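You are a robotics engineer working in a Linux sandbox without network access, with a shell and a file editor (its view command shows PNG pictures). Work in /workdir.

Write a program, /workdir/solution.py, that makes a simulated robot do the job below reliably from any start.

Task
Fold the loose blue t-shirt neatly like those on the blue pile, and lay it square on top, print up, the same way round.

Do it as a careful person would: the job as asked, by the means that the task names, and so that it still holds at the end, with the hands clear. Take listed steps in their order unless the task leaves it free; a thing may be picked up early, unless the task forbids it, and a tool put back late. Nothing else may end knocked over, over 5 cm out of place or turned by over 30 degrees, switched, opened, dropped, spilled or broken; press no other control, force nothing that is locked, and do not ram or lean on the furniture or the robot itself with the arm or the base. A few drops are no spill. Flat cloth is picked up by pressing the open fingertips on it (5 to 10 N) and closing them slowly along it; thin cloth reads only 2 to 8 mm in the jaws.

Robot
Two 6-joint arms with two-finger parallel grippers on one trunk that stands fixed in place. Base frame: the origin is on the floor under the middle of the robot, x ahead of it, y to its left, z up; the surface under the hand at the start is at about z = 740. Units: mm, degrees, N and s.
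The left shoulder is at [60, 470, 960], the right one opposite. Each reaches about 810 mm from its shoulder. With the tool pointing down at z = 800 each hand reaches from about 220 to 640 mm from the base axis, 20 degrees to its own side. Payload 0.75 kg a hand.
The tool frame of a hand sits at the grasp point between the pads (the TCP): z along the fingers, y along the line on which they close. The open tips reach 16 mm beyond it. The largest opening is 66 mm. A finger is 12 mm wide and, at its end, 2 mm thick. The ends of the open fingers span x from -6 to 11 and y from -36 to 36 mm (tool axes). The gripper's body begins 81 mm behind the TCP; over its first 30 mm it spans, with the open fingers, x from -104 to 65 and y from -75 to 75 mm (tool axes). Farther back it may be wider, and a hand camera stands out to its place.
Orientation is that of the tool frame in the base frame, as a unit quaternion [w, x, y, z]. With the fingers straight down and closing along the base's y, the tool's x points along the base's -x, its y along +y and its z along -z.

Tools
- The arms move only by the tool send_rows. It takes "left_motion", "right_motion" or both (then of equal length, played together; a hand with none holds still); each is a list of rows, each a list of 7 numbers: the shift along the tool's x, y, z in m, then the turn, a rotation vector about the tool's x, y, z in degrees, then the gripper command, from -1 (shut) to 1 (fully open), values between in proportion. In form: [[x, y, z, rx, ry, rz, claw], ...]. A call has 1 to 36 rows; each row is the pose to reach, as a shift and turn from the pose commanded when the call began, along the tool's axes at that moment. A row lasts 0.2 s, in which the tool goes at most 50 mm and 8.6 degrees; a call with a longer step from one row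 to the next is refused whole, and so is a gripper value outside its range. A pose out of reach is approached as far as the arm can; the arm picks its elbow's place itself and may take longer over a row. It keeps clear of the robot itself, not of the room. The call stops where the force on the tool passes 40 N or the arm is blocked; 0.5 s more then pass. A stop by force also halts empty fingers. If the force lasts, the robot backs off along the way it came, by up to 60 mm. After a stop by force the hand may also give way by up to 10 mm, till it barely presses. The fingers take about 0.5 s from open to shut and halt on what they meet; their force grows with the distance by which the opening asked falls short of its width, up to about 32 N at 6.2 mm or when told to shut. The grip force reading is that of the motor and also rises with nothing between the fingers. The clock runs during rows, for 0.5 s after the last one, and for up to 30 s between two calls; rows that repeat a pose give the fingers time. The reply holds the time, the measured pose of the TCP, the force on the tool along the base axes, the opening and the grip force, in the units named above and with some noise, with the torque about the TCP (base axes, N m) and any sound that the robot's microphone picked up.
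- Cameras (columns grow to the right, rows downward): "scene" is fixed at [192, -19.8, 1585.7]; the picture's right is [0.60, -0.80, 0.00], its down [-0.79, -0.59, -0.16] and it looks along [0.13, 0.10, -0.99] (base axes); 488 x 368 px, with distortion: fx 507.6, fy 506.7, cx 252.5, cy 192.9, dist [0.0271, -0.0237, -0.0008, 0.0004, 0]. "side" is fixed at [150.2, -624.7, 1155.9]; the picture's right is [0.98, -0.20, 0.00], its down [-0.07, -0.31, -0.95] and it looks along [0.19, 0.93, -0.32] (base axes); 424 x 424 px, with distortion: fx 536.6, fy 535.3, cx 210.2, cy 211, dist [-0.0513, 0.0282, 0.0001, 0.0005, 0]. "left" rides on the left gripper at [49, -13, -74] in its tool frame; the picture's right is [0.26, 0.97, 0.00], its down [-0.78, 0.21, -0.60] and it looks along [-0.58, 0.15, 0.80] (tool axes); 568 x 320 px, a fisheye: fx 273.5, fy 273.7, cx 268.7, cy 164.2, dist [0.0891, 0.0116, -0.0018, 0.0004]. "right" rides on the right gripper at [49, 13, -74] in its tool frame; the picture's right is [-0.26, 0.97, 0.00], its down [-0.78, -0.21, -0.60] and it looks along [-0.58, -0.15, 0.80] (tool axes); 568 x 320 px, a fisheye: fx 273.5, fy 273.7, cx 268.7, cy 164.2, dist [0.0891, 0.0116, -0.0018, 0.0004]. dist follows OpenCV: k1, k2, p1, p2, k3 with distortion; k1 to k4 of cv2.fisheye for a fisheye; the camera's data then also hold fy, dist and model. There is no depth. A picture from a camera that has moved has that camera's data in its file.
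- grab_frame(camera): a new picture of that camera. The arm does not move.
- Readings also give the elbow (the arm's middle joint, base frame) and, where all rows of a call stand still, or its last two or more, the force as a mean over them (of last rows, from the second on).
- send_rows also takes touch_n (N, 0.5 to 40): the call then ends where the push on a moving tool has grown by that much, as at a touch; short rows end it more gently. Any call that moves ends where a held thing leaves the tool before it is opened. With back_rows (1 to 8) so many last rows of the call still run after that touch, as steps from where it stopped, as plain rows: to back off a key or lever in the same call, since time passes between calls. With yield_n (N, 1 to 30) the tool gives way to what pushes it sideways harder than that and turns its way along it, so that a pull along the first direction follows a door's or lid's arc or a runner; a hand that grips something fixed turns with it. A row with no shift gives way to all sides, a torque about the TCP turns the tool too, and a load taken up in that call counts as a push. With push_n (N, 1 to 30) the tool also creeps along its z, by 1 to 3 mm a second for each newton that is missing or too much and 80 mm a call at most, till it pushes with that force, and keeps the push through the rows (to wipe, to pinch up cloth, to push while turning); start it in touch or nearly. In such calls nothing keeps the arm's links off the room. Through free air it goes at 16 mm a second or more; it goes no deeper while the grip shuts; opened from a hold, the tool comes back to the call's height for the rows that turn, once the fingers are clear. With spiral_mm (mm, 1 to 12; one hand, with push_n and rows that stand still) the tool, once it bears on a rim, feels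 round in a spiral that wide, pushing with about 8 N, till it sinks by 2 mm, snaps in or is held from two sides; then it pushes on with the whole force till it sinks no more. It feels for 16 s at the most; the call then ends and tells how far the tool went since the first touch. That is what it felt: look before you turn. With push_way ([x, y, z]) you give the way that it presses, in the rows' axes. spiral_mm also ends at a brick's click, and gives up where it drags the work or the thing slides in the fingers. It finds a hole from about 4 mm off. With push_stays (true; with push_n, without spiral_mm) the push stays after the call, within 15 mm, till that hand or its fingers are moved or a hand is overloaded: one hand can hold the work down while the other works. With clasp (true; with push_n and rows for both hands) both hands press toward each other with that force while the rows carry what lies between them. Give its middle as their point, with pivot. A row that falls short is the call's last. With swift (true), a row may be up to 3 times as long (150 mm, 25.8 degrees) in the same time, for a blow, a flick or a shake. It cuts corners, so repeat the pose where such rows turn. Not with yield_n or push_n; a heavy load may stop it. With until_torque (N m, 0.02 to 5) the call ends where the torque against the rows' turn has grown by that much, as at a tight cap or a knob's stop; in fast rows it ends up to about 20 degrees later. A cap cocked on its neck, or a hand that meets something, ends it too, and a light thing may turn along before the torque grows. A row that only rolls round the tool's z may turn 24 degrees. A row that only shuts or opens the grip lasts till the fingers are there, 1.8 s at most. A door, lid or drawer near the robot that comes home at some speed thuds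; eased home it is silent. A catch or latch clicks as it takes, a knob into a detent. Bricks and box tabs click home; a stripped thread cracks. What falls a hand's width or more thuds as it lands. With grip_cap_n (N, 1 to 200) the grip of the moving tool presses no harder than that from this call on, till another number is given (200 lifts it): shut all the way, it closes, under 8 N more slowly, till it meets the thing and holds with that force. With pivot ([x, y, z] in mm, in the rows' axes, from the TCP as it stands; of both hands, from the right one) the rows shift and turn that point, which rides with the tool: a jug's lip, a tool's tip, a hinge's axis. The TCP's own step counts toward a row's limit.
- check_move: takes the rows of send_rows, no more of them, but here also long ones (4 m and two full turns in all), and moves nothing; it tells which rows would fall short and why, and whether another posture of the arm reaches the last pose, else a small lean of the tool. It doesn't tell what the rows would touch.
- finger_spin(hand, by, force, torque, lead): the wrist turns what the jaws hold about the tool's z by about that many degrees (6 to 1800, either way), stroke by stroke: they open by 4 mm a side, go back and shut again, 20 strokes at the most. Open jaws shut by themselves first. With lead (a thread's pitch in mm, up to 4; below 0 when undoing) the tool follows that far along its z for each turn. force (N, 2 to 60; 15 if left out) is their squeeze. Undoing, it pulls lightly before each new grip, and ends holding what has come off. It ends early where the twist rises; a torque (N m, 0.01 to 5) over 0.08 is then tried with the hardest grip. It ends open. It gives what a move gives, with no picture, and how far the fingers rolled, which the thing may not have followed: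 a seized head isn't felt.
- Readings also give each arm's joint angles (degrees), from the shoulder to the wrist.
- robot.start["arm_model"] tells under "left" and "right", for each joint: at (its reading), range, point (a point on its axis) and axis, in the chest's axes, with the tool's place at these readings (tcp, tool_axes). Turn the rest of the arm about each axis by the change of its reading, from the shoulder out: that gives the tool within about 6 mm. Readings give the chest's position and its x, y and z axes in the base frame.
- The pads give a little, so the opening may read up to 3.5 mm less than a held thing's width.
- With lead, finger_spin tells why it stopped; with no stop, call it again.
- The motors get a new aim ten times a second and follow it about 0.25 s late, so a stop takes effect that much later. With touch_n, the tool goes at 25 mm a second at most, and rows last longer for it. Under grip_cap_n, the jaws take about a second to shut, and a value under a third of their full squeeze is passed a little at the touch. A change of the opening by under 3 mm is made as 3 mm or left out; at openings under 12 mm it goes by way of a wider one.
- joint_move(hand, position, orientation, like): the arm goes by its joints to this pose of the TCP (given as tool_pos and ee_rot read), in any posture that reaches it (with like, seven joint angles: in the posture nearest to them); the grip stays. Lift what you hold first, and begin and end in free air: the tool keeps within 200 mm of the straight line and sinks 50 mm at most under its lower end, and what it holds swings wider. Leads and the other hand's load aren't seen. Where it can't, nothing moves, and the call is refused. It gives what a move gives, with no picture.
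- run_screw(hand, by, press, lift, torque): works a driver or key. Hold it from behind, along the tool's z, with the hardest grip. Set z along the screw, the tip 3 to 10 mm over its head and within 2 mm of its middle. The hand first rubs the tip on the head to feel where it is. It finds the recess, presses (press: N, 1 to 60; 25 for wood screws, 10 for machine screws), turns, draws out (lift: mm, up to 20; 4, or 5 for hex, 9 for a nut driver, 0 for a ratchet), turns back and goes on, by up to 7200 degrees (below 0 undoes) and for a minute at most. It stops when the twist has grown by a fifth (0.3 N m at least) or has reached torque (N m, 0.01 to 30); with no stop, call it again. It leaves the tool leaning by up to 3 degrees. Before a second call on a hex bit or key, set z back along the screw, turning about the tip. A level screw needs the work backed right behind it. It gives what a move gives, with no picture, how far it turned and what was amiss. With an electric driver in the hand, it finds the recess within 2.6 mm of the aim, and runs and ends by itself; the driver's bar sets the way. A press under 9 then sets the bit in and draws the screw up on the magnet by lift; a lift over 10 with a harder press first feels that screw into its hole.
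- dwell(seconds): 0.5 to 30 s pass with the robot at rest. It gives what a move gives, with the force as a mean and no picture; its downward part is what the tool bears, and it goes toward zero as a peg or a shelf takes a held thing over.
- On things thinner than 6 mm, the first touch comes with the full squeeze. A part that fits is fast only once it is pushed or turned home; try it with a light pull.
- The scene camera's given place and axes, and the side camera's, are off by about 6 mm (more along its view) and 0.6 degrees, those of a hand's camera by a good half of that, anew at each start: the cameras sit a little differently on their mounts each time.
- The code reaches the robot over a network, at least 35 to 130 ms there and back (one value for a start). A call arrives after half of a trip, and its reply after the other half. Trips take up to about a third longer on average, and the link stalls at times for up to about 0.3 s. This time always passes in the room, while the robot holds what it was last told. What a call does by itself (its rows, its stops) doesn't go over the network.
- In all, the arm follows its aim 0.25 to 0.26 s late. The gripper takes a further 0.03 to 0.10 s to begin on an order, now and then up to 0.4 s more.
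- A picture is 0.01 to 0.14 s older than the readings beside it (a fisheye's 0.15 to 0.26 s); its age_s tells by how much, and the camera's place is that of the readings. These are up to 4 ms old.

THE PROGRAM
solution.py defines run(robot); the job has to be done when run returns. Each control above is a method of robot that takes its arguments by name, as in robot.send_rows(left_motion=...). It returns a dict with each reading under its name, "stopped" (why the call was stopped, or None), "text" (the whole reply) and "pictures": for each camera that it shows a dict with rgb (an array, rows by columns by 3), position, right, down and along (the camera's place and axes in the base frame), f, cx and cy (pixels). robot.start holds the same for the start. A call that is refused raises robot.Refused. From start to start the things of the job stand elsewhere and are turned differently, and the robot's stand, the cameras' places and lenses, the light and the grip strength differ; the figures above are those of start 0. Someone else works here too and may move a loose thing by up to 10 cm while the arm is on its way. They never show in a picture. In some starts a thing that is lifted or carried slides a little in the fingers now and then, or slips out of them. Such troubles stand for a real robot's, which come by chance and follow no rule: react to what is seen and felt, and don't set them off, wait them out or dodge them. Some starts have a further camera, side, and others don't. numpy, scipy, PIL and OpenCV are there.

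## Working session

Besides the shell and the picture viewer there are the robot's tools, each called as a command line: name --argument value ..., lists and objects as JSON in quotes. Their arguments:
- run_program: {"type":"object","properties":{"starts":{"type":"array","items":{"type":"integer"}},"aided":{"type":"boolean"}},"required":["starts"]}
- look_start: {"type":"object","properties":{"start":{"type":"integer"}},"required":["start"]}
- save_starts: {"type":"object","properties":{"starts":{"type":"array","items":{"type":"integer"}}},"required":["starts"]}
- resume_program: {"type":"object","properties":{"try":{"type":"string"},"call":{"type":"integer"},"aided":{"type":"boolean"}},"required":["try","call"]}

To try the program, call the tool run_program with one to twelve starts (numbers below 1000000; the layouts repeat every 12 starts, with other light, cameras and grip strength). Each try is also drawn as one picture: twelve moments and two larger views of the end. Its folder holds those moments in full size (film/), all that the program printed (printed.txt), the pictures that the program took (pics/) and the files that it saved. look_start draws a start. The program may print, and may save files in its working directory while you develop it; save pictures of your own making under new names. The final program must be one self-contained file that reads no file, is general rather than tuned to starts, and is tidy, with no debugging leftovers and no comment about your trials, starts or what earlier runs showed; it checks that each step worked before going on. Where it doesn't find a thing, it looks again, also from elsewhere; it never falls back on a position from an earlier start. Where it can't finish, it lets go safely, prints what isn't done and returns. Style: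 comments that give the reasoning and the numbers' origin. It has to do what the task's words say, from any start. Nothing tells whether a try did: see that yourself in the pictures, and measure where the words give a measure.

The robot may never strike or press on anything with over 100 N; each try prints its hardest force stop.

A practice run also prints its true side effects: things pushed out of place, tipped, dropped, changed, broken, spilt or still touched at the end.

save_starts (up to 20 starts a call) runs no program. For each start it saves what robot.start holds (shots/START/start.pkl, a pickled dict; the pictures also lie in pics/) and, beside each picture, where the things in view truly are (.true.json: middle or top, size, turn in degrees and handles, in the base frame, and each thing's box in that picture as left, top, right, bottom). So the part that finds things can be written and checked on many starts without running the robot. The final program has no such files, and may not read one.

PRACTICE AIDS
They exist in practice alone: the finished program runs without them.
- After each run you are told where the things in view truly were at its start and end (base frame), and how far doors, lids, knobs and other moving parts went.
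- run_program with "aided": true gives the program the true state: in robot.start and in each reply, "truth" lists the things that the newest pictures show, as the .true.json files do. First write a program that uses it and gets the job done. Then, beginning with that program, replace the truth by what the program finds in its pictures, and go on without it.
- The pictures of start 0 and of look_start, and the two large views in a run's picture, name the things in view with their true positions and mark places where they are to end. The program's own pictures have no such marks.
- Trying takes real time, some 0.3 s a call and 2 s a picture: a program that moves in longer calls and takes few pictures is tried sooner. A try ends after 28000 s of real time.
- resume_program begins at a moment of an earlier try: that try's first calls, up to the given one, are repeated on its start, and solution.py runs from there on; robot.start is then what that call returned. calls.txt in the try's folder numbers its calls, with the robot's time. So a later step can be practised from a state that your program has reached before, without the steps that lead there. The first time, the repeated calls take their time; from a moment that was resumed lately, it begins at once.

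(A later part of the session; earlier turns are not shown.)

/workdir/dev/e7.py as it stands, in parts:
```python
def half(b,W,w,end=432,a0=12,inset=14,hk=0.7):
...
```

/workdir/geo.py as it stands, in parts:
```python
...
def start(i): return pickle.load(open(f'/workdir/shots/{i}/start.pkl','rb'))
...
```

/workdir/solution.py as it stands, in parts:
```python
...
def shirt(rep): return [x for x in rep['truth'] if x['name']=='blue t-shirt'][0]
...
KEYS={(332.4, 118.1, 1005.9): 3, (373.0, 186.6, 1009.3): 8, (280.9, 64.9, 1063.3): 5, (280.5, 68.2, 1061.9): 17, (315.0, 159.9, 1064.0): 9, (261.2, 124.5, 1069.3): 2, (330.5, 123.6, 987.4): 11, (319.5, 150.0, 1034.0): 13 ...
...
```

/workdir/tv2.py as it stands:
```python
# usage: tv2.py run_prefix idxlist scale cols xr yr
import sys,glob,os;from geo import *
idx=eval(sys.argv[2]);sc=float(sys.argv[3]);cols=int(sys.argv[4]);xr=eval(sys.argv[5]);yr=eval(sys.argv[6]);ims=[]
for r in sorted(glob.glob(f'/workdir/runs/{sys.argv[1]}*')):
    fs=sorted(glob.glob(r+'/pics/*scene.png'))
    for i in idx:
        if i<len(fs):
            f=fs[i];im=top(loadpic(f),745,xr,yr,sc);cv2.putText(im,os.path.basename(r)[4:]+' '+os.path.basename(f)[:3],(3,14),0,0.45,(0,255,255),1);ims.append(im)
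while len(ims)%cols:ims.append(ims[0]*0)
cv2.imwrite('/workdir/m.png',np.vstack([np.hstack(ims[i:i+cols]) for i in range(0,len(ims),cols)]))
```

View /workdir/m.png

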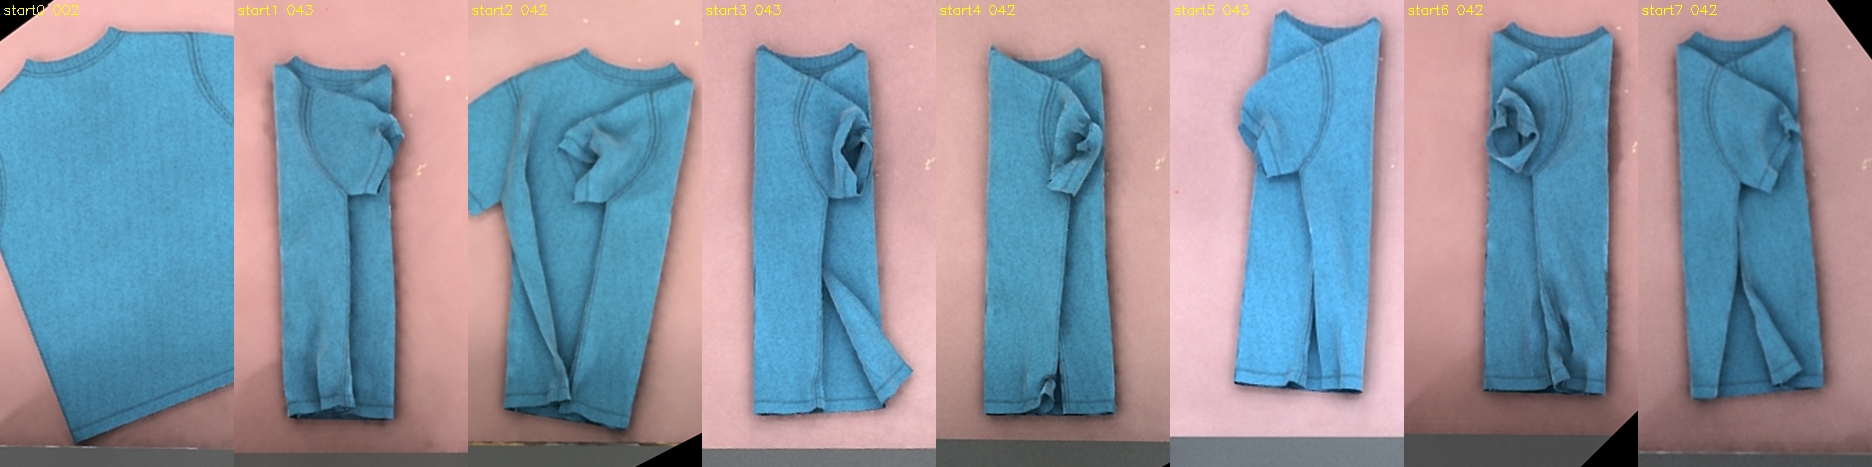

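```bash
cd /workdir; mkdir -p src; cat > src/a_base.py <<'E'
import cv2
import numpy as np
from scipy import ndimage
from scipy.spatial.transform import Rotation as Rot

HANDS = ('left', 'right')
SIDE = {'left': 1, 'right': -1}
TABLE = 740.0
CLOTH = TABLE + 4       # top of the flat shirt: two layers of 2 mm


class Trouble(Exception):
    """A step did not work; the text says which."""


class Lost(Trouble):
    """The cloth has left the fingers."""


# ---------------------------------------------------------------- geometry

def unit(angle):
    return np.array([np.cos(np.radians(angle)), np.sin(np.radians(angle)), 0.0])


def bearing(v):
    return float(np.degrees(np.arctan2(v[1], v[0])))


class Frame:
    """Axes on the table: a runs along the heading, l to the left of it."""

    def __init__(self, origin, heading):
        self.origin = np.array([origin[0], origin[1], 0.0])
        self.heading = float(heading)
        self.axes = np.array([unit(heading), unit(heading + 90), [0, 0, 1]])

    def __call__(self, a, l, z=0.0):
        return self.origin + np.stack(np.broadcast_arrays(a, l, z), -1) @ self.axes

    def local(self, points):
        return (np.asarray(points)[..., :2] - self.origin[:2]) @ self.axes[:2, :2].T

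    def moved(self, a, l, turn=0.0):
        return Frame(self(a, l), self.heading + turn)

    def shifted(self, by):
        return Frame(self.origin[:2] + by[:2], self.heading)


# -------------------------------------------------------------------- arms

SHOULDER = {h: np.array([60.0, 470.0 * SIDE[h], 960.0]) for h in HANDS}
TIP = np.array([2.0, 0.0, 16.0])    # middle of the fingertips, tool axes
# Corners of the gripper's body, camera and fingers, tool axes.
HULL = np.array([(x, y, -81) for x in (-37, 25) for y in (-73, 73)]
                + [(61, y, z) for y in (-25, 25) for z in (-62, -86)]
                + [(x, y, -55) for x in (-25, 25) for y in (-37, 37)]
                + [(0, y, 16) for y in (-20, 20)], float)


def posture(azimuth, tilt=0.0):
    """Fingers down, leaning by tilt toward azimuth and closing level across it."""
    return Rot.from_euler('ZY', [azimuth, 180 - tilt], degrees=True)


def in_reach(hand, tip, rot, spare=0.0):
    """The wrist lies 216 mm behind the tips, on two links of 303 mm.

    The shoulder joint ends with the upper arm 9 degrees above level; 4 more are kept.
    """
    wrist = tip - rot.apply([2, 0, 216]) - SHOULDER[hand]
    far = np.linalg.norm(wrist) + spare
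    return far <= 594 and np.degrees(np.arccos(far / 606) + np.arcsin(wrist[2] / far)) >= 13


def leaned(hand, tip, rot):
    """rot, leaned away from the shoulder no more than the reach needs."""
    axis = unit(bearing(tip - SHOULDER[hand]) - 90)
    for lean in np.arange(0, 60, 0.5):
        new = Rot.from_rotvec(axis * np.radians(lean)) * rot
        if in_reach(hand, tip, new):
            return new
    raise Trouble('a place is out of reach')


def level_posture(hand, tip, azimuth, least=0):
    """Posture in which both fingertips meet the table, with reach left for aiming."""
    for tilt in range(least, 51, 2):
        if in_reach(hand, np.r_[tip[:2], TABLE - 10], posture(azimuth, tilt), spare=10):
            return posture(azimuth, tilt)
    raise Trouble('a place to grip is out of reach')


def plate_gap(tip, rot):
    """Room between the hand and the robot's base plate (x < 175, z < 830)."""
    points = tip + rot.apply(HULL - TIP)
    return np.maximum(points[:, 0] - 175, points[:, 2] - 830).min()


def claw(opening):
    return -1.0 if opening <= 0 else min(1.0, opening / 33 - 1)


class Arms:
    """Moves the fingertips through absolute poses: (place, rotation, opening in mm)."""

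    def __init__(self, robot):
        self.robot = robot
        self.last = robot.start
        self.goal = {h: (self.tip(h), self.rot(h), 66 if self.width(h) > 64 else 0 if self.width(h) < 12 else self.width(h)) for h in HANDS}

    def rot(self, hand):
        w, x, y, z = self.last[hand + '_ee_rot']
        return Rot.from_quat([x, y, z, w])

    def tip(self, hand):
        return np.array(self.last[hand + '_tool_pos']) + self.rot(hand).apply(TIP)

    def lag(self, hand):
        """How far the soft arm rests from its command."""
        return self.tip(hand) - self.goal[hand][0]

    def width(self, hand):
        return self.last[hand + '_gripper_width']

    def press(self, hand):
        return self.last[hand + '_contact_force'][2]

    def picture(self, camera):
        reply = self.robot.grab_frame(camera=camera)
        dev_picture(reply)  #DEV
        return reply['pictures'][camera]

    def nudge(self, hand, by=(0, 0, 0), opening=None):
        tip, rot, old = self.goal[hand]
        return tip + by, rot, old if opening is None else opening

    def play(self, paths, **options):
        """Runs the hands' lists of poses together, cut into rows of lawful length."""
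        count = max(len(path) for path in paths.values())
        rows, at = {h: [] for h in paths}, {h: self.goal[h] for h in paths}
        for i in range(count):
            to = {h: path[min(i, len(path) - 1)] for h, path in paths.items()}
            turns = {h: (to[h][1] * at[h][1].inv()).as_rotvec() for h in paths}
            # The TCP lies 16 mm off the tips, so a row's 50 mm are cut to 46.
            parts = 1 + int(max(max(np.linalg.norm(to[h][0] - at[h][0]) / 46,
                                    np.degrees(np.linalg.norm(turns[h])) / 8.4) for h in paths))
            for h in paths:
                rows[h] += [(at[h][0] + (to[h][0] - at[h][0]) * u, Rot.from_rotvec(turns[h] * u) * at[h][1], to[h][2])
                            for u in np.arange(1, parts + 1) / parts]
            at = to
        for i in range(0, len(rows[next(iter(paths))]), 36):
            self.send({h: rows[h][i:i + 36] for h in paths}, options)

    def send(self, rows, options):
        motions = {}
        for h, poses in rows.items():
            tip0, rot0, _ = self.goal[h]
            back, tcp0 = rot0.inv(), tip0 - rot0.apply(TIP)
            motions[h + '_motion'] = [[*(back.apply(tip - rot.apply(TIP) - tcp0) / 1000).tolist(),
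                                       *(back * rot).as_rotvec(degrees=True).tolist(), claw(opening)]
                                      for tip, rot, opening in poses]
        self.last = self.robot.send_rows(**motions, **options)
        for h, poses in rows.items():
            self.goal[h] = poses[-1]
        stopped = self.last['stopped'] or ('out of reach' in self.last['text'] and 'a pose was out of reach')
        if stopped:
            log('STOP', self.last['text'][:500])  #DEV
            for h in rows:
                self.goal[h] = (self.tip(h), self.rot(h), self.goal[h][2])
            raise Trouble('a move was stopped: ' + stopped)

    def park(self, hands=HANDS):
        """High up and aside, out of the scene camera's view of the shirt."""
        self.play({h: [(np.array([300.0, 540.0 * SIDE[h], 995.0]), posture(-50 * SIDE[h]), self.goal[h][2])]
                   for h in hands})

E
cat > src/b_see.py <<'E'

# ------------------------------------------------------------------ seeing

def mirrored(half):
    return np.array(half + [(a, -l) for a, l in half[::-1]], float)


# Outline of the flat shirt from the middle of its hem, as the cameras measure it: hem corner,
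# armpit, the cuff's two ends, shoulder, collar, neck.
SHIRT = mirrored([(0, 166.5), (262, 166), (250, 203), (344, 253), (405, 138), (436, 68), (448, 53),
                  (437, 25), (434, 0)])


def project(picture, points):
    """Columns and rows of base-frame points, by OpenCV's two lens models."""
    rays = points - np.asarray(picture['position'])
    x, y, z = (rays @ np.asarray(picture[axis]) for axis in ('right', 'down', 'along'))
    k = np.asarray(picture.get('dist', [0] * 5), float)
    if picture.get('model') == 'fisheye':
        r = np.hypot(x, y) + 1e-9
        t = np.arctan2(r, z)
        scale = t * np.polyval([k[3], k[2], k[1], k[0], 1], t * t) / r
        u, v, seen = x * scale, y * scale, t < 1.35
    else:
        x, y = x / np.maximum(z, 1), y / np.maximum(z, 1)
        r2 = x * x + y * y
        scale = np.polyval([k[4], k[1], k[0], 1], r2)
        u = x * scale + 2 * k[2] * x * y + k[3] * (r2 + 2 * x * x)
        v = y * scale + k[2] * (r2 + 2 * y * y) + 2 * k[3] * x * y
        seen = (z > 1) & (r2 < 1.2)
    return (np.where(seen, picture['cx'] + picture['f'] * u, -1e4).astype('f4'),
            np.where(seen, picture['cy'] + picture.get('fy', picture['f']) * v, -1e4).astype('f4'))


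def evidence(picture):
    """+1 for blue cloth with its print, -1 for the table, 0 for the grey robot, which may hide either.

    Red against green tells the three apart in any light, in shadow too.
    """
    image = cv2.GaussianBlur(np.ascontiguousarray(picture['rgb'], 'f4'), (0, 0), 0.9)
    red, green = image[..., 0], image[..., 1]
    warmth = (red - green) / (red + green + 10)
    blue = ndimage.binary_fill_holes(ndimage.binary_opening(warmth < -0.11, np.ones((3, 3))))
    table = np.maximum(np.clip((warmth - 0.03) / 0.03, 0, 1), green > 170)
    return np.where(blue, 1, -table).astype('f4')


def plan_view(picture, image, frame, z, size, step):
    """image as it lies on the level z, within size of the frame's origin; rows run along a."""
    ticks = np.arange(-size, size + step / 2, step)
    a, l = np.meshgrid(ticks, ticks, indexing='ij')
    return cv2.remap(image, *project(picture, frame(a, l, z)), cv2.INTER_LINEAR), a, l


def match(picture, outline, frame, at, size, reach, turns, step, z=TABLE + 2, focus=None):
    """The frame, up to reach away and turned about the point at, in which outline fits best.

    Also gives the share of the evidence that agrees (1 is all). With focus, what lies within
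    that distance of at counts most.
    """
    size, reach = round(size / step) * step, round(reach / step) * step
    middle = frame.moved(*at)
    seen, a, l = plan_view(picture, evidence(picture), middle, z, size, step)
    if focus:
        seen *= np.exp(-(a * a + l * l) / (2 * focus ** 2)).astype('f4')
    # Without both cloth and table in view there is no edge to go by.
    if min(seen.clip(0, 1).sum(), -seen.clip(-1, 0).sum()) < 0.03 * np.abs(seen).sum() + 1:
        return frame, 0.0
    cells, best = round(2 * (size + reach) / step) + 1, None
    for turn in turns:
        corners = (Frame((0, 0), turn)(*(outline - at).T)[:, 1::-1] + size + reach) / step
        shape = cv2.fillPoly(np.zeros((cells, cells), 'u1'), [np.round(corners * 16).astype('i4')], 1, cv2.LINE_8, 4)
        score = cv2.matchTemplate(shape.astype('f4') * 2 - 1, seen, cv2.TM_CCORR) / np.abs(seen).sum()
        shifts = reach - np.arange(len(score)) * step
        # Along a straight edge all shifts fit alike, so the smallest is preferred.
        merit = score - 0.01 * (shifts[:, None] ** 2 + shifts ** 2) / reach ** 2 - (3e-5 * turn ** 2 if focus else 0)
        i, j = np.unravel_index(merit.argmax(), merit.shape)
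        if best is None or merit[i, j] > best[0]:
            best = merit[i, j], float(score[i, j]), middle.moved(shifts[i], shifts[j], turn)
    return best[2].moved(-at[0], -at[1]), best[1]


def find_shirt(arms):
    picture = arms.picture('scene')
    frame, _ = match(picture, SHIRT, Frame((220, 0), 0), (225, 0), 330, 200, range(-45, 46, 5), 6)
    frame, fit = match(picture, SHIRT, frame, (225, 0), 290, 15, np.arange(-4, 4.1, 0.5), 1.5)
    log('shirt', frame.origin[:2].round(), frame.heading, round(fit, 2))  #DEV
    if fit < 0.8:
        raise Trouble('the flat shirt was not found')
    return frame

E
cat > src/c_grip.py <<'E'

# ---------------------------------------------------------------- gripping

class Spot:
    """A place on the cloth's edge, and how a hand stands over it.

    The joints' readings are off by a centimetre or two at the tips, differently in each posture.
    The hand's camera shares that error, so a close-up from just above the spot gives the frame
    in which this hand, in this posture, truly meets it.
    """

    def __init__(self, hand, outline, frame, edge, at, azimuth, opening=44, top=CLOTH, z=TABLE + 2, least=0):
        self.hand, self.outline, self.frame = hand, outline, frame
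        self.edge, self.at = np.array(edge, float), np.array(at, float)
        self.azimuth, self.opening, self.top, self.z, self.least = azimuth, opening, top, z, least
        self.rot = None

    def place(self, z=0.0):
        return self.frame(*self.at, z)

    def hover(self, *heights):
        self.rot = level_posture(self.hand, self.place(), self.frame.heading + self.azimuth, self.least)
        return [(off_plate(self.place(self.top + up), self.rot), self.rot, self.opening) for up in heights]


def off_plate(tip, rot):
    while plate_gap(tip, rot) < 8:
        tip = tip + [1, 0, 0]
    return tip


def aim(arms, spots, approach=(90, 50, 22)):
    """Hovers 22 mm over the spots and moves their frames to where the hands' cameras see them."""
    for _ in range(4):
        arms.play({s.hand: s.hover(*approach) for s in spots})
        again = []
        for s in spots:
            frame, fit = match(arms.picture(s.hand), s.outline, s.frame, s.edge, 80, 36,
                               range(-12, 13, 2), 1, z=s.z, focus=40)
            shift = frame(*s.edge) - s.frame(*s.edge)
            log('aim', s.hand, shift[:2].round(), round(frame.heading - s.frame.heading), round(fit, 2), 'lag', arms.lag(s.hand).round())  #DEV
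            if fit < 0.75:
                raise Trouble('the cloth is not where it was seen')
            s.frame = s.frame.shifted(shift)
            s.lag = arms.lag(s.hand) * [1, 1, 0]
            # The camera's tilt is uncertain, so only what lies near the tips is measured well.
            if np.linalg.norm(shift) > 14:
                again.append(s)
        spots, approach = again, (22,)
        if not spots:
            return
    raise Trouble('the cloth could not be aimed at')


def pinch(arms, spots):
    """Presses the open tips on the spots and shuts them; a hand that got nothing tries again."""
    approach = (90, 50, 22)
    for force in (12, 14, 16):      # as read; some of it is the joints' friction
        aim(arms, spots, approach)
        paths = {}
        for s in spots:
            # Pressing makes the tips skid about 2 mm away from the shoulder.
            place = s.place() - s.lag - 2 * unit(bearing(s.place() - SHOULDER[s.hand]))
            paths[s.hand] = [(place + [0, 0, z], s.rot, s.opening) for z in np.linspace(s.top + 20, CLOTH - 9, 4)]
        arms.play(paths)
        for _ in range(4):
            short = {s.hand: force - arms.press(s.hand) for s in spots if force - arms.press(s.hand) > 1.5}
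            short = {h: n for h, n in short.items() if arms.lag(h)[2] < 20}
            if not short:
                break
            arms.play({h: [arms.nudge(h, (0, 0, -np.clip(1.1 * n, 3, 7)))] for h, n in short.items()})
        show(arms, 'down', paths)  #DEV
        arms.play({s.hand: [arms.nudge(s.hand, opening=0)] for s in spots}, grip_cap_n=25)
        show(arms, 'shut', paths)  #DEV
        # Empty jaws read 0; one fold of this cloth reads more than 1 mm.
        spots, approach = [s for s in spots if arms.width(s.hand) < 0.6], (22,)
        if not spots:
            return
        log('MISS', [s.hand for s in spots])  #DEV
        arms.play({s.hand: [arms.nudge(s.hand, (0, 0, 30), s.opening)] for s in spots})
    raise Trouble('the cloth could not be pinched')


def carried(hand, tip, rot):
    rot = leaned(hand, tip, rot)
    return off_plate(tip, rot), rot, 0


def let_go(arms, hands, opening=30):
    arms.play({h: [arms.nudge(h, (0, 0, up), opening) for up in (0, 20, 50, 90)] for h in hands})

E
cat > src/dev.py <<'E'

def log(*a):
    with open('log.txt','a') as f: print(*a,file=f)
def show(arms,tag,hs=HANDS):
    l=arms.last
    log(tag,'t',l['time_s'],*[f"| {h[0]} {arms.goal[h][0].round(0)} e{arms.lag(h).round(0)} F{np.round(l[h+'_contact_force'])} w{l[h+'_gripper_width']}" for h in hs])
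TRUTH={}
def dev_picture(rep):
    for t in rep.get('truth',[]):
        if t['name']=='blue t-shirt':TRUTH['shirt']=t
        elif t['centre'][2]>785:TRUTH['pile']=t
def truth(tag):
    if 'shirt' in TRUTH:log('TRUTH',tag,{k:(np.round(v).astype(int).tolist()) for k,v in TRUTH['shirt'].items() if k in('corners','top_z','own_corners','neck')})
def which(robot):
    p=np.array(robot.start['left_tool_pos']);return KEYS[min(KEYS,key=lambda k:np.linalg.norm(p-k))]
E
cat > mk.py <<'E'
import sys,pickle,glob,os
keys={tuple(pickle.load(open(f,'rb'))['left_tool_pos']):int(f.split('/')[1]) for f in glob.glob('shots/*/start.pkl')}
fs=sorted(glob.glob('src/[a-z]_*.py'))
src=''.join(open(f).read() for f in fs)
if sys.argv[1:]==['final']:
    src=''.join(l for l in src.splitlines(True) if '#DEV' not in l)
else:
    src+=open('src/dev.py').read()+f"KEYS={keys!r}\n"+''.join(open('src/'+a+'.py').read()+'\n' for a in sys.argv[1:])
open('solution.py','w').write(src);compile(src,'s','exec')
E
cat > src/x1.py <<'E'
def sleeve(hand, frame):
    s=SIDE[hand];edge=np.array([315,238*s]);at=edge-11*unit(118*s)[:2]
    return Spot(hand,SHIRT,frame,edge,at,28*s)
def drag(arms,spots,start,goal):
    ref=np.mean([s.at for s in spots],axis=0)
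    common=np.mean([s.frame.origin-start.origin for s in spots],axis=0)/2
    paths={};n=int(max(np.linalg.norm(goal(*s.at)-start(*s.at)) for s in spots)/18)+3
    for s in spots:
        own=s.frame.origin-start.origin;paths[s.hand]=[]
        for u in np.linspace(0,1,n):
            f=Frame(start(*ref)*(1-u)+goal(*ref)*u,start.heading*(1-u)+goal.heading*u).moved(*-ref).shifted(own-common*u)
            tip=f(*s.at,CLOTH+12)-8*unit(f.heading+90*SIDE[s.hand])
            paths[s.hand].append(carried(s.hand,tip,posture(f.heading+s.azimuth)))
        s.frame=f
    arms.play(paths);show(arms,'drag')
def flip(arms,s,travel,skew,v):
    h=s.hand;sg=SIDE[h];t0=arms.goal[h][0]*[1,1,0];way=unit(s.frame.heading-sg*(90-skew));path=[]
    for u in np.linspace(0,1,17)[1:]:
        tip=t0+way*travel*(1-np.cos(u*np.pi))/2+[0,0,CLOTH+12+0.32*travel*np.sin(u*np.pi)+4*u]
        path.append(carried(h,tip,posture(s.frame.heading+s.azimuth*(1-2*u))))
    arms.play({h:path});show(arms,'end',[h]);arms.picture('scene');arms.picture(h)
    if v==0:let_go(arms,[h]);return
    w=unit(s.frame.heading-sg*118+sg*56)
    dz=(CLOTH+(12 if v==1 else 7)+(4 if sg>0 else 0))-arms.tip(h)[2]
    tip,rot,_=arms.goal[h];op=36
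    P=[(tip,rot,op),(tip+[0,0,dz],rot,op)]+[(tip+way*d+[0,0,dz+up],leaned(h,tip+way*d+[0,0,dz+up],rot),op) for d,up in ((15,0),(30,0),(45,2),(55,20),(55,50),(40,90))]
    arms.play({h:P})
def run(robot):
    arms=Arms(robot);k=which(robot);v=k%3;skew=(3,6)[k//3%2];log('variant',v,skew)
    arms.park();F=find_shirt(arms)
    S={h:sleeve(h,F) for h in HANDS};pinch(arms,list(S.values()))
    T=Frame((210,0),0);drag(arms,list(S.values()),F,T);arms.picture('scene');truth('centred')
    flip(arms,S['right'],212,skew,v);arms.park(['right']);arms.picture('scene');truth('first')
    flip(arms,S['left'],212,skew,v);arms.park();arms.picture('scene');truth('second')
E
python mk.py x1
```

```text
(no output)
```

run_program --starts '[0,1,2,3,4,5,6,7,8,9,10,11]' --aided true

```text
start 0: the program ran to its end; ended at 32 s after 24 calls; force stops 0; side effects: none; picture: runs/017_start0/film.png
truly, at the start (base frame, mm): blue t-shirt middle [457.0, -1.0, 742.0], its own corners (two of the hem, then the upper outer ends) [[304.0, -242.0, 742.0], [180.0, 67.0, 742.0], [469.0, 276.0, 743.0], [657.0, -192.0, 743.0]], the middle of its top edge [645.0, 75.0, 742.0], 100% lying open; folded blue t-shirt middle [363.0, 419.0, 792.0], turned -88.0 degrees; folded blue t-shirt middle [376.0, 420.0, 771.0], turned -87.0 degrees; folded blue t-shirt middle [369.0, 423.0, 750.0], turned -90.0 degrees
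truly, at the end (base frame, mm): blue t-shirt middle [454.0, -9.0, 750.0], its own corners (two of the hem, then the upper outer ends) [[276.0, -172.0, 758.0], [215.0, 65.0, 758.0], [565.0, 27.0, 772.0], [560.0, 10.0, 755.0]], the middle of its top edge [620.0, 13.0, 742.0], 62% lying open; folded blue t-shirt middle [363.0, 419.0, 792.0], turned -88.0 degrees; folded blue t-shirt middle [376.0, 420.0, 771.0], turned -87.0 degrees; folded blue t-shirt middle [369.0, 423.0, 750.0], turned -90.0 degrees

start 1: the program ran to its end; ended at 32 s after 22 calls; force stops 0; side effects: none; picture: runs/017_start1/film.png
truly, at the start (base frame, mm): blue t-shirt middle [432.0, 64.0, 742.0], its own corners (two of the hem, then the upper outer ends) [[191.0, -89.0, 742.0], [211.0, 244.0, 742.0], [562.0, 309.0, 743.0], [532.0, -195.0, 743.0]], the middle of its top edge [635.0, 52.0, 742.0], 100% lying open
truly, at the end (base frame, mm): blue t-shirt middle [454.0, 24.0, 747.0], its own corners (two of the hem, then the upper outer ends) [[227.0, -65.0, 747.0], [228.0, 114.0, 747.0], [575.0, 0.0, 758.0], [566.0, 56.0, 752.0]], the middle of its top edge [647.0, 40.0, 742.0], 59% lying open; folded blue t-shirt middle [372.0, 536.0, 792.0], turned -116.0 degrees; folded blue t-shirt middle [379.0, 533.0, 771.0], turned -115.0 degrees; folded blue t-shirt middle [376.0, 541.0, 750.0], turned -117.0 degrees

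start 2: the program crashed; ended at 3 s after 2 calls; force stops 0; side effects: none; picture: runs/017_start2/film.png
truly, at the start (base frame, mm): blue t-shirt middle [458.0, 93.0, 742.0], its own corners (two of the hem, then the upper outer ends) [[243.0, -95.0, 742.0], [212.0, 237.0, 742.0], [549.0, 355.0, 743.0], [596.0, -148.0, 743.0]], the middle of its top edge [660.0, 112.0, 742.0], 100% lying open
truly, at the end (base frame, mm): blue t-shirt middle [458.0, 93.0, 742.0], its own corners (two of the hem, then the upper outer ends) [[243.0, -95.0, 742.0], [212.0, 237.0, 742.0], [549.0, 355.0, 743.0], [596.0, -148.0, 743.0]], the middle of its top edge [660.0, 112.0, 742.0], 100% lying open; folded blue t-shirt middle [398.0, 500.0, 792.0], turned -115.0 degrees; folded blue t-shirt middle [405.0, 496.0, 771.0], turned -113.0 degrees; folded blue t-shirt middle [401.0, 506.0, 750.0], turned -116.0 degrees
Traceback (most recent call last):
  File "solution.py", line 407, in run
    S={h:sleeve(h,F) for h in HANDS};pinch(arms,list(S.values()))
                                     ~~~~~^^^^^^^^^^^^^^^^^^^^^^^
  File "solution.py", line 328, in pinch
    aim(arms, spots, approach)
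    ~~~^^^^^^^^^^^^^^^^^^^^^^^
  File "solution.py", line 304, in aim
    arms.play({s.hand: s.hover(*approach) for s in spots})
                       ~~~~~~~^^^^^^^^^^^
  File "solution.py", line 291, in hover
    self.rot = level_posture(self.hand, self.place(), self.frame.heading + self.azimuth, self.least)
               ~~~~~~~~~~~~~^^^^^^^^^^^^^^^^^^^^^^^^^^^^^^^^^^^^^^^^^^^^^^^^^^^^^^^^^^^^^^^^^^^^^^^^
  File "solution.py", line 92, in level_posture
    raise Trouble('a place to grip is out of reach')
<run_path>.Trouble: a place to grip is out of reach

start 3: the program ran to its end; ended at 34 s after 22 calls; force stops 0; side effects: none; picture: runs/017_start3/film.png
truly, at the start (base frame, mm): blue t-shirt middle [438.0, 28.0, 742.0], its own corners (two of the hem, then the upper outer ends) [[197.0, -123.0, 742.0], [218.0, 209.0, 742.0], [569.0, 273.0, 743.0], [537.0, -231.0, 743.0]], the middle of its top edge [641.0, 16.0, 742.0], 100% lying open; folded blue t-shirt middle [375.0, 505.0, 792.0], turned -114.0 degrees
truly, at the end (base frame, mm): blue t-shirt middle [443.0, 0.0, 749.0], its own corners (two of the hem, then the upper outer ends) [[215.0, -60.0, 748.0], [222.0, 85.0, 747.0], [574.0, -6.0, 780.0], [570.0, -8.0, 754.0]], the middle of its top edge [629.0, 6.0, 742.0], 57% lying open; folded blue t-shirt middle [375.0, 505.0, 792.0], turned -114.0 degrees; folded blue t-shirt middle [382.0, 501.0, 771.0], turned -113.0 degrees; folded blue t-shirt middle [378.0, 510.0, 750.0], turned -116.0 degrees

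start 4: the program ran to its end; ended at 31 s after 22 calls; force stops 0; side effects: none; picture: runs/017_start4/film.png
truly, at the start (base frame, mm): blue t-shirt middle [451.0, 41.0, 742.0], its own corners (two of the hem, then the upper outer ends) [[212.0, -115.0, 742.0], [228.0, 218.0, 742.0], [578.0, 287.0, 743.0], [554.0, -217.0, 743.0]], the middle of its top edge [654.0, 31.0, 742.0], 100% lying open; folded blue t-shirt middle [339.0, 468.0, 792.0], turned -106.0 degrees; folded blue t-shirt middle [347.0, 460.0, 771.0], turned -105.0 degrees; folded blue t-shirt middle [342.0, 469.0, 750.0], turned -108.0 degrees
truly, at the end (base frame, mm): blue t-shirt middle [444.0, 0.0, 748.0], its own corners (two of the hem, then the upper outer ends) [[222.0, -49.0, 758.0], [225.0, 101.0, 747.0], [557.0, -41.0, 764.0], [572.0, -2.0, 753.0]], the middle of its top edge [627.0, 2.0, 742.0], 57% lying open; folded blue t-shirt middle [339.0, 468.0, 792.0], turned -106.0 degrees; folded blue t-shirt middle [347.0, 460.0, 771.0], turned -105.0 degrees; folded blue t-shirt middle [342.0, 469.0, 750.0], turned -108.0 degrees

start 5: the program ran to its end; ended at 33 s after 24 calls; force stops 0; side effects: none; picture: runs/017_start5/film.png
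truly, at the start (base frame, mm): blue t-shirt middle [446.0, -66.0, 742.0], its own corners (two of the hem, then the upper outer ends) [[228.0, -250.0, 742.0], [202.0, 82.0, 742.0], [541.0, 194.0, 743.0], [580.0, -308.0, 743.0]], the middle of its top edge [648.0, -50.0, 742.0], 100% lying open; folded blue t-shirt middle [395.0, 393.0, 792.0], turned -90.0 degrees
truly, at the end (base frame, mm): blue t-shirt middle [450.0, 2.0, 747.0], its own corners (two of the hem, then the upper outer ends) [[235.0, -102.0, 747.0], [218.0, 82.0, 746.0], [562.0, -21.0, 760.0], [577.0, 18.0, 745.0]], the middle of its top edge [641.0, 29.0, 742.0], 60% lying open; folded blue t-shirt middle [395.0, 393.0, 792.0], turned -90.0 degrees; folded blue t-shirt middle [407.0, 392.0, 771.0], turned -89.0 degrees; folded blue t-shirt middle [399.0, 396.0, 750.0], turned -92.0 degrees

start 6: the program ran to its end; ended at 33 s after 25 calls; force stops 0; side effects: none; picture: runs/017_start6/film.png
truly, at the start (base frame, mm): blue t-shirt middle [444.0, -66.0, 742.0], its own corners (two of the hem, then the upper outer ends) [[216.0, -238.0, 742.0], [209.0, 95.0, 742.0], [553.0, 189.0, 743.0], [565.0, -316.0, 743.0]], the middle of its top edge [647.0, -61.0, 742.0], 100% lying open; folded blue t-shirt middle [398.0, 495.0, 792.0], turned -70.0 degrees; folded blue t-shirt middle [409.0, 496.0, 771.0], turned -69.0 degrees; folded blue t-shirt middle [402.0, 501.0, 750.0], turned -72.0 degrees
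truly, at the end (base frame, mm): blue t-shirt middle [436.0, -4.0, 749.0], its own corners (two of the hem, then the upper outer ends) [[229.0, -149.0, 758.0], [203.0, 73.0, 747.0], [564.0, 20.0, 769.0], [556.0, -4.0, 759.0]], the middle of its top edge [618.0, 8.0, 742.0], 62% lying open; folded blue t-shirt middle [398.0, 495.0, 792.0], turned -70.0 degrees; folded blue t-shirt middle [409.0, 496.0, 771.0], turned -69.0 degrees; folded blue t-shirt middle [402.0, 501.0, 750.0], turned -72.0 degrees

start 7: the program ran to its end; ended at 32 s after 22 calls; force stops 0; side effects: none; picture: runs/017_start7/film.png
truly, at the start (base frame, mm): blue t-shirt middle [430.0, 40.0, 742.0], its own corners (two of the hem, then the upper outer ends) [[189.0, -111.0, 742.0], [210.0, 221.0, 742.0], [561.0, 285.0, 743.0], [528.0, -219.0, 743.0]], the middle of its top edge [633.0, 28.0, 742.0], 100% lying open; folded blue t-shirt middle [377.0, 409.0, 792.0], turned -80.0 degrees; folded blue t-shirt middle [389.0, 415.0, 771.0], turned -79.0 degrees; folded blue t-shirt middle [382.0, 419.0, 750.0], turned -82.0 degrees
truly, at the end (base frame, mm): blue t-shirt middle [441.0, -5.0, 746.0], its own corners (two of the hem, then the upper outer ends) [[212.0, -72.0, 747.0], [225.0, 115.0, 748.0], [532.0, -53.0, 759.0], [559.0, 19.0, 747.0]], the middle of its top edge [635.0, -19.0, 742.0], 60% lying open; folded blue t-shirt middle [377.0, 409.0, 792.0], turned -80.0 degrees; folded blue t-shirt middle [389.0, 415.0, 771.0], turned -79.0 degrees; folded blue t-shirt middle [382.0, 419.0, 750.0], turned -82.0 degrees

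start 8: the program crashed; ended at 9 s after 8 calls; force stops 1, the hardest at 40 N; side effects: print tee is still touched; picture: runs/017_start8/film.png
truly, at the start (base frame, mm): blue t-shirt middle [428.0, -39.0, 742.0], its own corners (two of the hem, then the upper outer ends) [[205.0, -217.0, 742.0], [188.0, 115.0, 742.0], [530.0, 219.0, 743.0], [556.0, -285.0, 743.0]], the middle of its top edge [631.0, -28.0, 742.0], 100% lying open; folded blue t-shirt middle [408.0, 385.0, 792.0], turned -69.0 degrees; folded blue t-shirt middle [419.0, 384.0, 771.0], turned -67.0 degrees; folded blue t-shirt middle [412.0, 388.0, 750.0], turned -70.0 degrees
truly, at the end (base frame, mm): blue t-shirt middle [427.0, -34.0, 742.0], its own corners (two of the hem, then the upper outer ends) [[210.0, -217.0, 742.0], [187.0, 115.0, 742.0], [515.0, 212.0, 744.0], [554.0, -272.0, 743.0]], the middle of its top edge [620.0, -18.0, 742.0], 100% lying open; folded blue t-shirt middle [419.0, 384.0, 771.0], turned -67.0 degrees; folded blue t-shirt middle [408.0, 385.0, 792.0], turned -69.0 degrees; folded blue t-shirt middle [412.0, 388.0, 750.0], turned -70.0 degrees
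Traceback (most recent call last):
  File "solution.py", line 407, in run
    S={h:sleeve(h,F) for h in HANDS};pinch(arms,list(S.values()))
                                     ~~~~~^^^^^^^^^^^^^^^^^^^^^^^
  File "solution.py", line 342, in pinch
    arms.play({s.hand: [arms.nudge(s.hand, opening=0)] for s in spots}, grip_cap_n=25)
    ~~~~~~~~~^^^^^^^^^^^^^^^^^^^^^^^^^^^^^^^^^^^^^^^^^^^^^^^^^^^^^^^^^^^^^^^^^^^^^^^^^
  File "solution.py", line 154, in play
    self.send({h: rows[h][i:i + 36] for h in paths}, options)
    ~~~~~~~~~^^^^^^^^^^^^^^^^^^^^^^^^^^^^^^^^^^^^^^^^^^^^^^^^
  File "solution.py", line 172, in send
    raise Trouble('a move was stopped: ' + stopped)
<run_path>.Trouble: a move was stopped: stopped in row 1 (right hand): the force on the tool passed its limit at 40 N (the readings are from after the stop); the commanded pose is now the measured one

start 9: the program ran to its end; ended at 30 s after 22 calls; force stops 0; side effects: none; picture: runs/017_start9/film.png
truly, at the start (base frame, mm): blue t-shirt middle [451.0, 53.0, 742.0], its own corners (two of the hem, then the upper outer ends) [[223.0, -119.0, 742.0], [216.0, 214.0, 742.0], [560.0, 308.0, 743.0], [572.0, -197.0, 742.0]], the middle of its top edge [654.0, 57.0, 742.0], 100% lying open; folded blue t-shirt middle [388.0, 442.0, 792.0], turned -79.0 degrees; folded blue t-shirt middle [400.0, 447.0, 771.0], turned -77.0 degrees; folded blue t-shirt middle [393.0, 452.0, 750.0], turned -80.0 degrees
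truly, at the end (base frame, mm): blue t-shirt middle [447.0, 7.0, 748.0], its own corners (two of the hem, then the upper outer ends) [[216.0, -49.0, 747.0], [231.0, 95.0, 747.0], [578.0, -8.0, 775.0], [571.0, 24.0, 751.0]], the middle of its top edge [635.0, 9.0, 742.0], 58% lying open; folded blue t-shirt middle [388.0, 442.0, 792.0], turned -79.0 degrees; folded blue t-shirt middle [400.0, 447.0, 771.0], turned -77.0 degrees; folded blue t-shirt middle [393.0, 452.0, 750.0], turned -80.0 degrees

start 10: the program ran to its end; ended at 33 s after 24 calls; force stops 0; side effects: none; picture: runs/017_start10/film.png
truly, at the start (base frame, mm): blue t-shirt middle [460.0, 68.0, 742.0], its own corners (two of the hem, then the upper outer ends) [[231.0, -102.0, 742.0], [226.0, 231.0, 742.0], [569.0, 321.0, 742.0], [579.0, -183.0, 743.0]], the middle of its top edge [663.0, 71.0, 742.0], 100% lying open; folded blue t-shirt middle [371.0, 412.0, 792.0], turned -70.0 degrees; folded blue t-shirt middle [382.0, 411.0, 771.0], turned -68.0 degrees; folded blue t-shirt middle [374.0, 416.0, 750.0], turned -71.0 degrees
truly, at the end (base frame, mm): blue t-shirt middle [452.0, 6.0, 749.0], its own corners (two of the hem, then the upper outer ends) [[219.0, -68.0, 753.0], [243.0, 124.0, 747.0], [571.0, -22.0, 766.0], [566.0, -5.0, 752.0]], the middle of its top edge [631.0, 4.0, 742.0], 61% lying open; folded blue t-shirt middle [371.0, 412.0, 792.0], turned -70.0 degrees; folded blue t-shirt middle [382.0, 411.0, 771.0], turned -68.0 degrees; folded blue t-shirt middle [374.0, 416.0, 750.0], turned -71.0 degrees

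start 11: the program ran to its end; ended at 34 s after 24 calls; force stops 0; side effects: none; picture: runs/017_start11/film.png
truly, at the start (base frame, mm): blue t-shirt middle [437.0, 20.0, 742.0], its own corners (two of the hem, then the upper outer ends) [[199.0, -137.0, 742.0], [213.0, 196.0, 742.0], [563.0, 267.0, 743.0], [541.0, -237.0, 743.0]], the middle of its top edge [640.0, 11.0, 742.0], 100% lying open; folded blue t-shirt middle [344.0, 496.0, 792.0], turned -64.0 degrees; folded blue t-shirt middle [354.0, 495.0, 771.0], turned -63.0 degrees; folded blue t-shirt middle [346.0, 497.0, 750.0], turned -66.0 degrees
truly, at the end (base frame, mm): blue t-shirt middle [453.0, -16.0, 748.0], its own corners (two of the hem, then the upper outer ends) [[263.0, -153.0, 742.0], [232.0, 76.0, 747.0], [569.0, -50.0, 785.0], [592.0, -49.0, 761.0]], the middle of its top edge [640.0, -35.0, 745.0], 55% lying open
```

```bash
cd /workdir; python tv2.py 017 "[-1]" 1.4 6 "(170,690)" "(-200,190)"; cat runs/017_start8/log.txt | cut -c1-400; cat runs/017_start2/log.txt; cat runs/017_start4/log.txt
```

```text
variant 2 3
shirt [192. -46.] 2.5 0.98
aim left [-2.  6.] -2 0.99 lag [-2. -2.  4.]
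aim right [ 7. -9.] -2 0.99 lag [-1.  1.  2.]
down t 8.2 | l [500. 204. 728.] e[ 1. -2. 11.] F[-10.   7.  15.] w44.6 | r [ 529. -271.  732.] e[-2.  2.  8.] F[-16.  -6.  16.] w45.0
STOP time_s: 9.0
left_tool_pos: [503.4, 199.1, 756.7]
left_ee_rot: [0.005, -0.264, 0.965, -0.007]
left_contact_force: [4.5, -2.6, 2.1]
left_mean force: [-11.59, 6.56, 14.58]
left_torque: [-0.17, -0.28, -0.03]
left_gripper_width: 2.5
left_grasp_force: 21.8
left_joint angles: [31.3, 48.0, 0.0, 74.3, 0.3, 56.8, 61.7]
left_elbow: [283.9, 332.9, 1117.0]
right_tool_pos: [529.5, -267.0, 756.4]
right_ee_rot: [-0.004, 0.226, 0.974, 0.009]
right_contact_force: [3.5, 2.5, -0.9]
right_mean force: [-16.51, -7.01,
variant 2 3
shirt [234.  81.] 5.0 0.99
variant 1 6
shirt [222.  62.] -3.5 0.99
aim left [-13.   4.] 4 0.99 lag [-0. -4.  5.]
aim right [-3. -9.] -2 0.99 lag [2. 4. 5.]
down t 8.1 | l [541. 279. 730.] e[ 4. -6. 12.] F[-6.  2. 13.] w43.5 | r [ 521. -200.  728.] e[ 4.  5. 12.] F[-5. -3. 12.] w43.5
shut t 9.6 | l [541. 279. 730.] e[  4. -12.  12.] F[ 2. -4. 11.] w3.5 | r [ 521. -200.  728.] e[ 4.  8. 12.] F[-9. -5. 12.] w2.7
drag t 11.4 | l [521. 225. 756.] e[-4. -1. -9.] F[-3.  1. -2.] w3.5 | r [ 531. -228.  756.] e[ -6.   3. -12.] F[17.  9. -6.] w2.4
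TRUTH centred {'corners': [[551, -238, 745], [548, 238, 754], [230, 184, 743], [207, -148, 742]], 'top_z': 761, 'own_corners': [[207, -148, 742], [230, 184, 743], [537, 245, 754], [540, -242, 746]], 'neck': [624, -1, 742]}
end t 15.4 | r [554. -17. 760.] e[ 1.  1. -3.] F[-0. -1.  1.] w2.4
TRUTH first {'corners': [[603, -118, 745], [550, 238, 756], [228, 179, 742], [220, -95, 743]], 'top_z': 774, 'own_corners': [[222, -49, 758], [228, 179, 742], [539, 245, 756], [575, -4, 756]], 'neck': [626, 2, 742]}
end t 25.2 | l [543.  15. 760.] e[ 2. -1.  6.] F[ 2. -1.  3.] w3.5
TRUTH second {'corners': [[603, -117, 745], [615, 102, 748], [226, 120, 754], [220, -95, 743]], 'top_z': 778, 'own_corners': [[222, -49, 758], [225, 101, 747], [557, -41, 764], [572, -2, 753]], 'neck': [627, 2, 742]}
```

View /workdir/m.png

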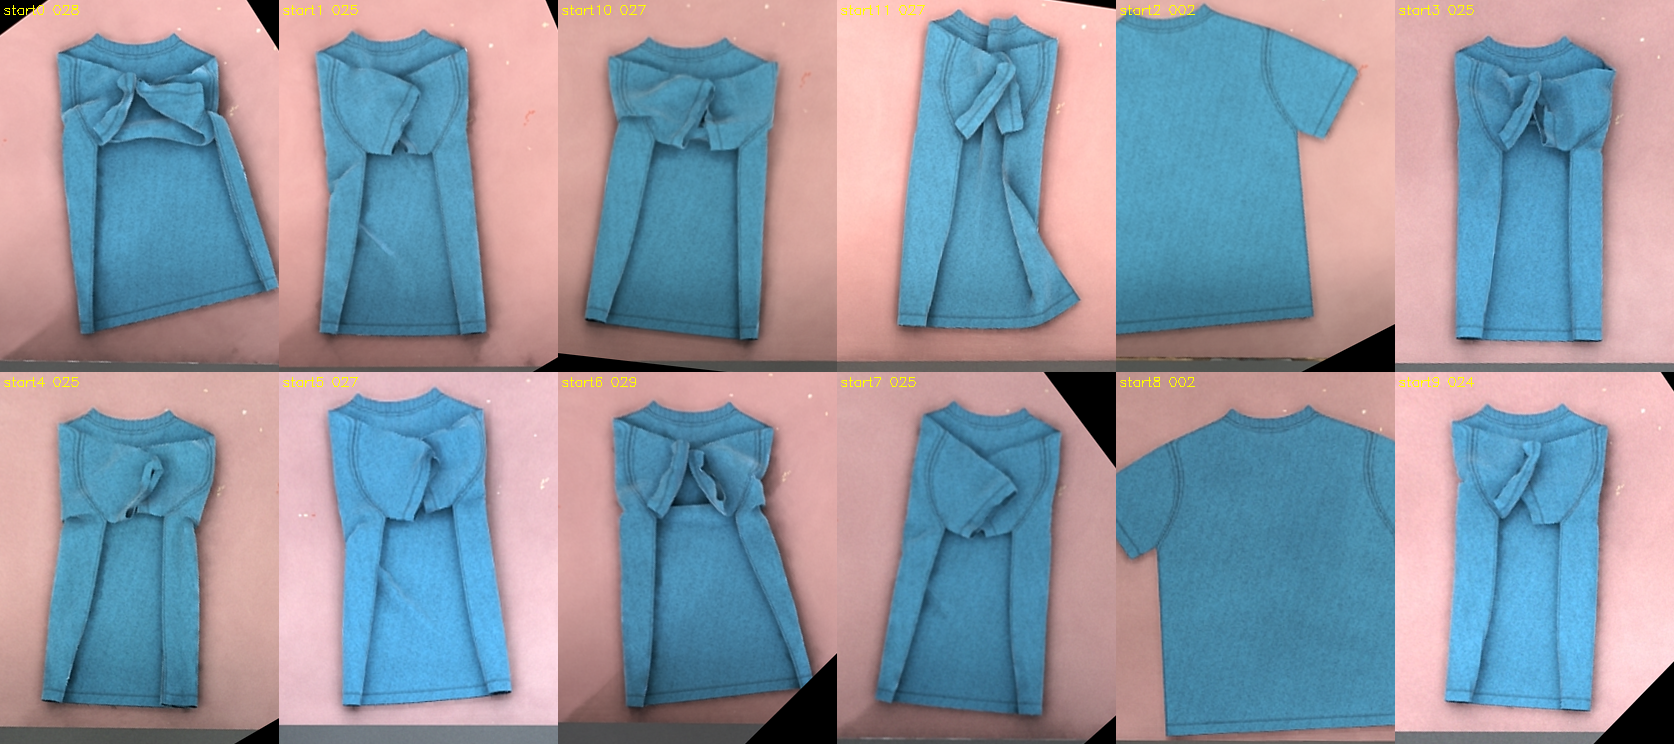

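```bash
cd /workdir; python tv2.py 017 "[1]" 2 5 "(170,690)" "(-330,330)"; grep -H -E "^(shirt|drag|shut)" runs/017_start{0,6,11,10}/log.txt | cut -c10-200
```

```text
start0/log.txt:shirt [250. -94.] 21.5 0.98
start0/log.txt:shut t 11.3 | l [447. 242. 730.] e[ 6. -8. 11.] F[-0.  1. 11.] w3.5 | r [ 623. -188.  732.] e[ 4. 10. 13.] F[-8. -2.  9.] w3.0
start0/log.txt:drag t 13.9 | l [519. 223. 756.] e[-3. -3.  1.] F[-12.   6.   2.] w3.5 | r [ 528. -218.  756.] e[ -3.   1. -11.] F[14.  8. -5.] w3.0
start6/log.txt:shirt [232. -73.] 1.5 0.99
start6/log.txt:shut t 12.3 | l [523. 164. 729.] e[ 6. -7. 14.] F[10. -9. 11.] w2.9 | r [ 535. -297.  728.] e[ 6. 10. 13.] F[ 6.  3. 12.] w3.8
start6/log.txt:drag t 14.2 | l [519. 222. 756.] e[ -3.  -2. -10.] F[ 14. -10.  -6.] w2.9 | r [ 518. -223.  756.] e[-1.  3.  3.] F[-11.  -5.   3.] w3.6
start11/log.txt:shirt [217.  35.] -2.5 0.97
start11/log.txt:shut t 11.0 | l [533. 245. 729.] e[ 4. -9. 13.] F[-6.  3. 11.] w3.6 | r [ 514. -220.  730.] e[ 5. 10. 12.] F[-6. -3. 10.] w4.0
start11/log.txt:drag t 12.6 | l [520. 218. 756.] e[ -5.  -1. -11.] F[10. -5. -7.] w3.2 | r [ 527. -225.  756.] e[-3.  4. -2.] F[-6. -2. -1.] w4.0
start10/log.txt:shirt [225.  70.] 1.0 0.96
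start10/log.txt:shut t 10.8 | l [528. 301. 730.] e[ 5. -6. 11.] F[-2.  1. 11.] w3.1 | r [ 551. -176.  728.] e[ 3. 12. 13.] F[ 5.  4. 12.] w3.8
start10/log.txt:drag t 12.7 | l [522. 222. 756.] e[-1. -1.  3.] F[-11.   6.   3.] w3.0 | r [ 536. -235.  756.] e[ -6.   4. -12.] F[15.  8. -6.] w3.7
```

View /workdir/m.png

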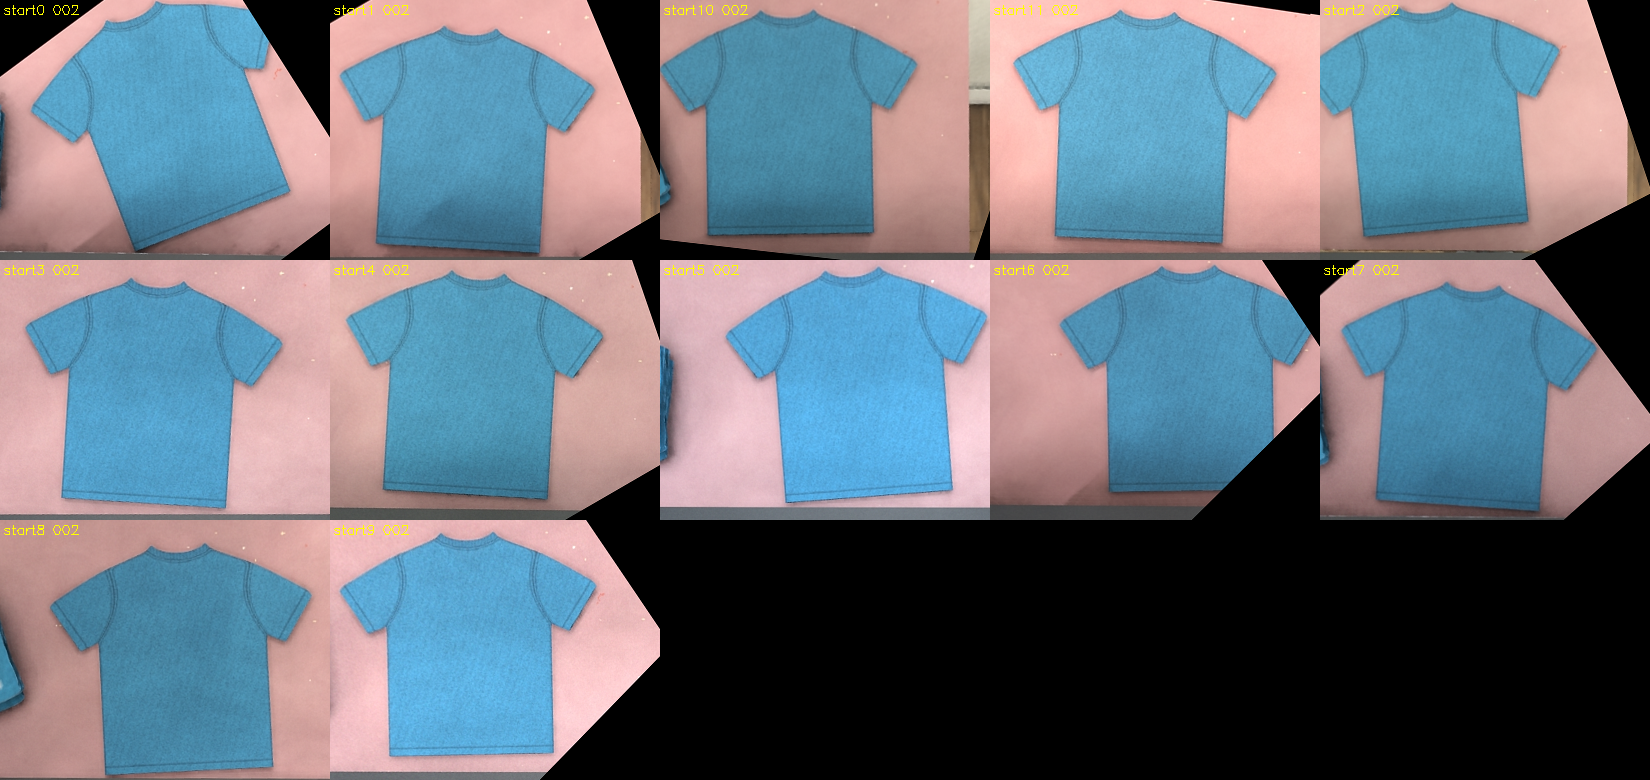

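```bash
cd /workdir; python tv2.py 017 "[2]" 2 5 "(170,690)" "(-330,330)"
```

```text
(no output)
```

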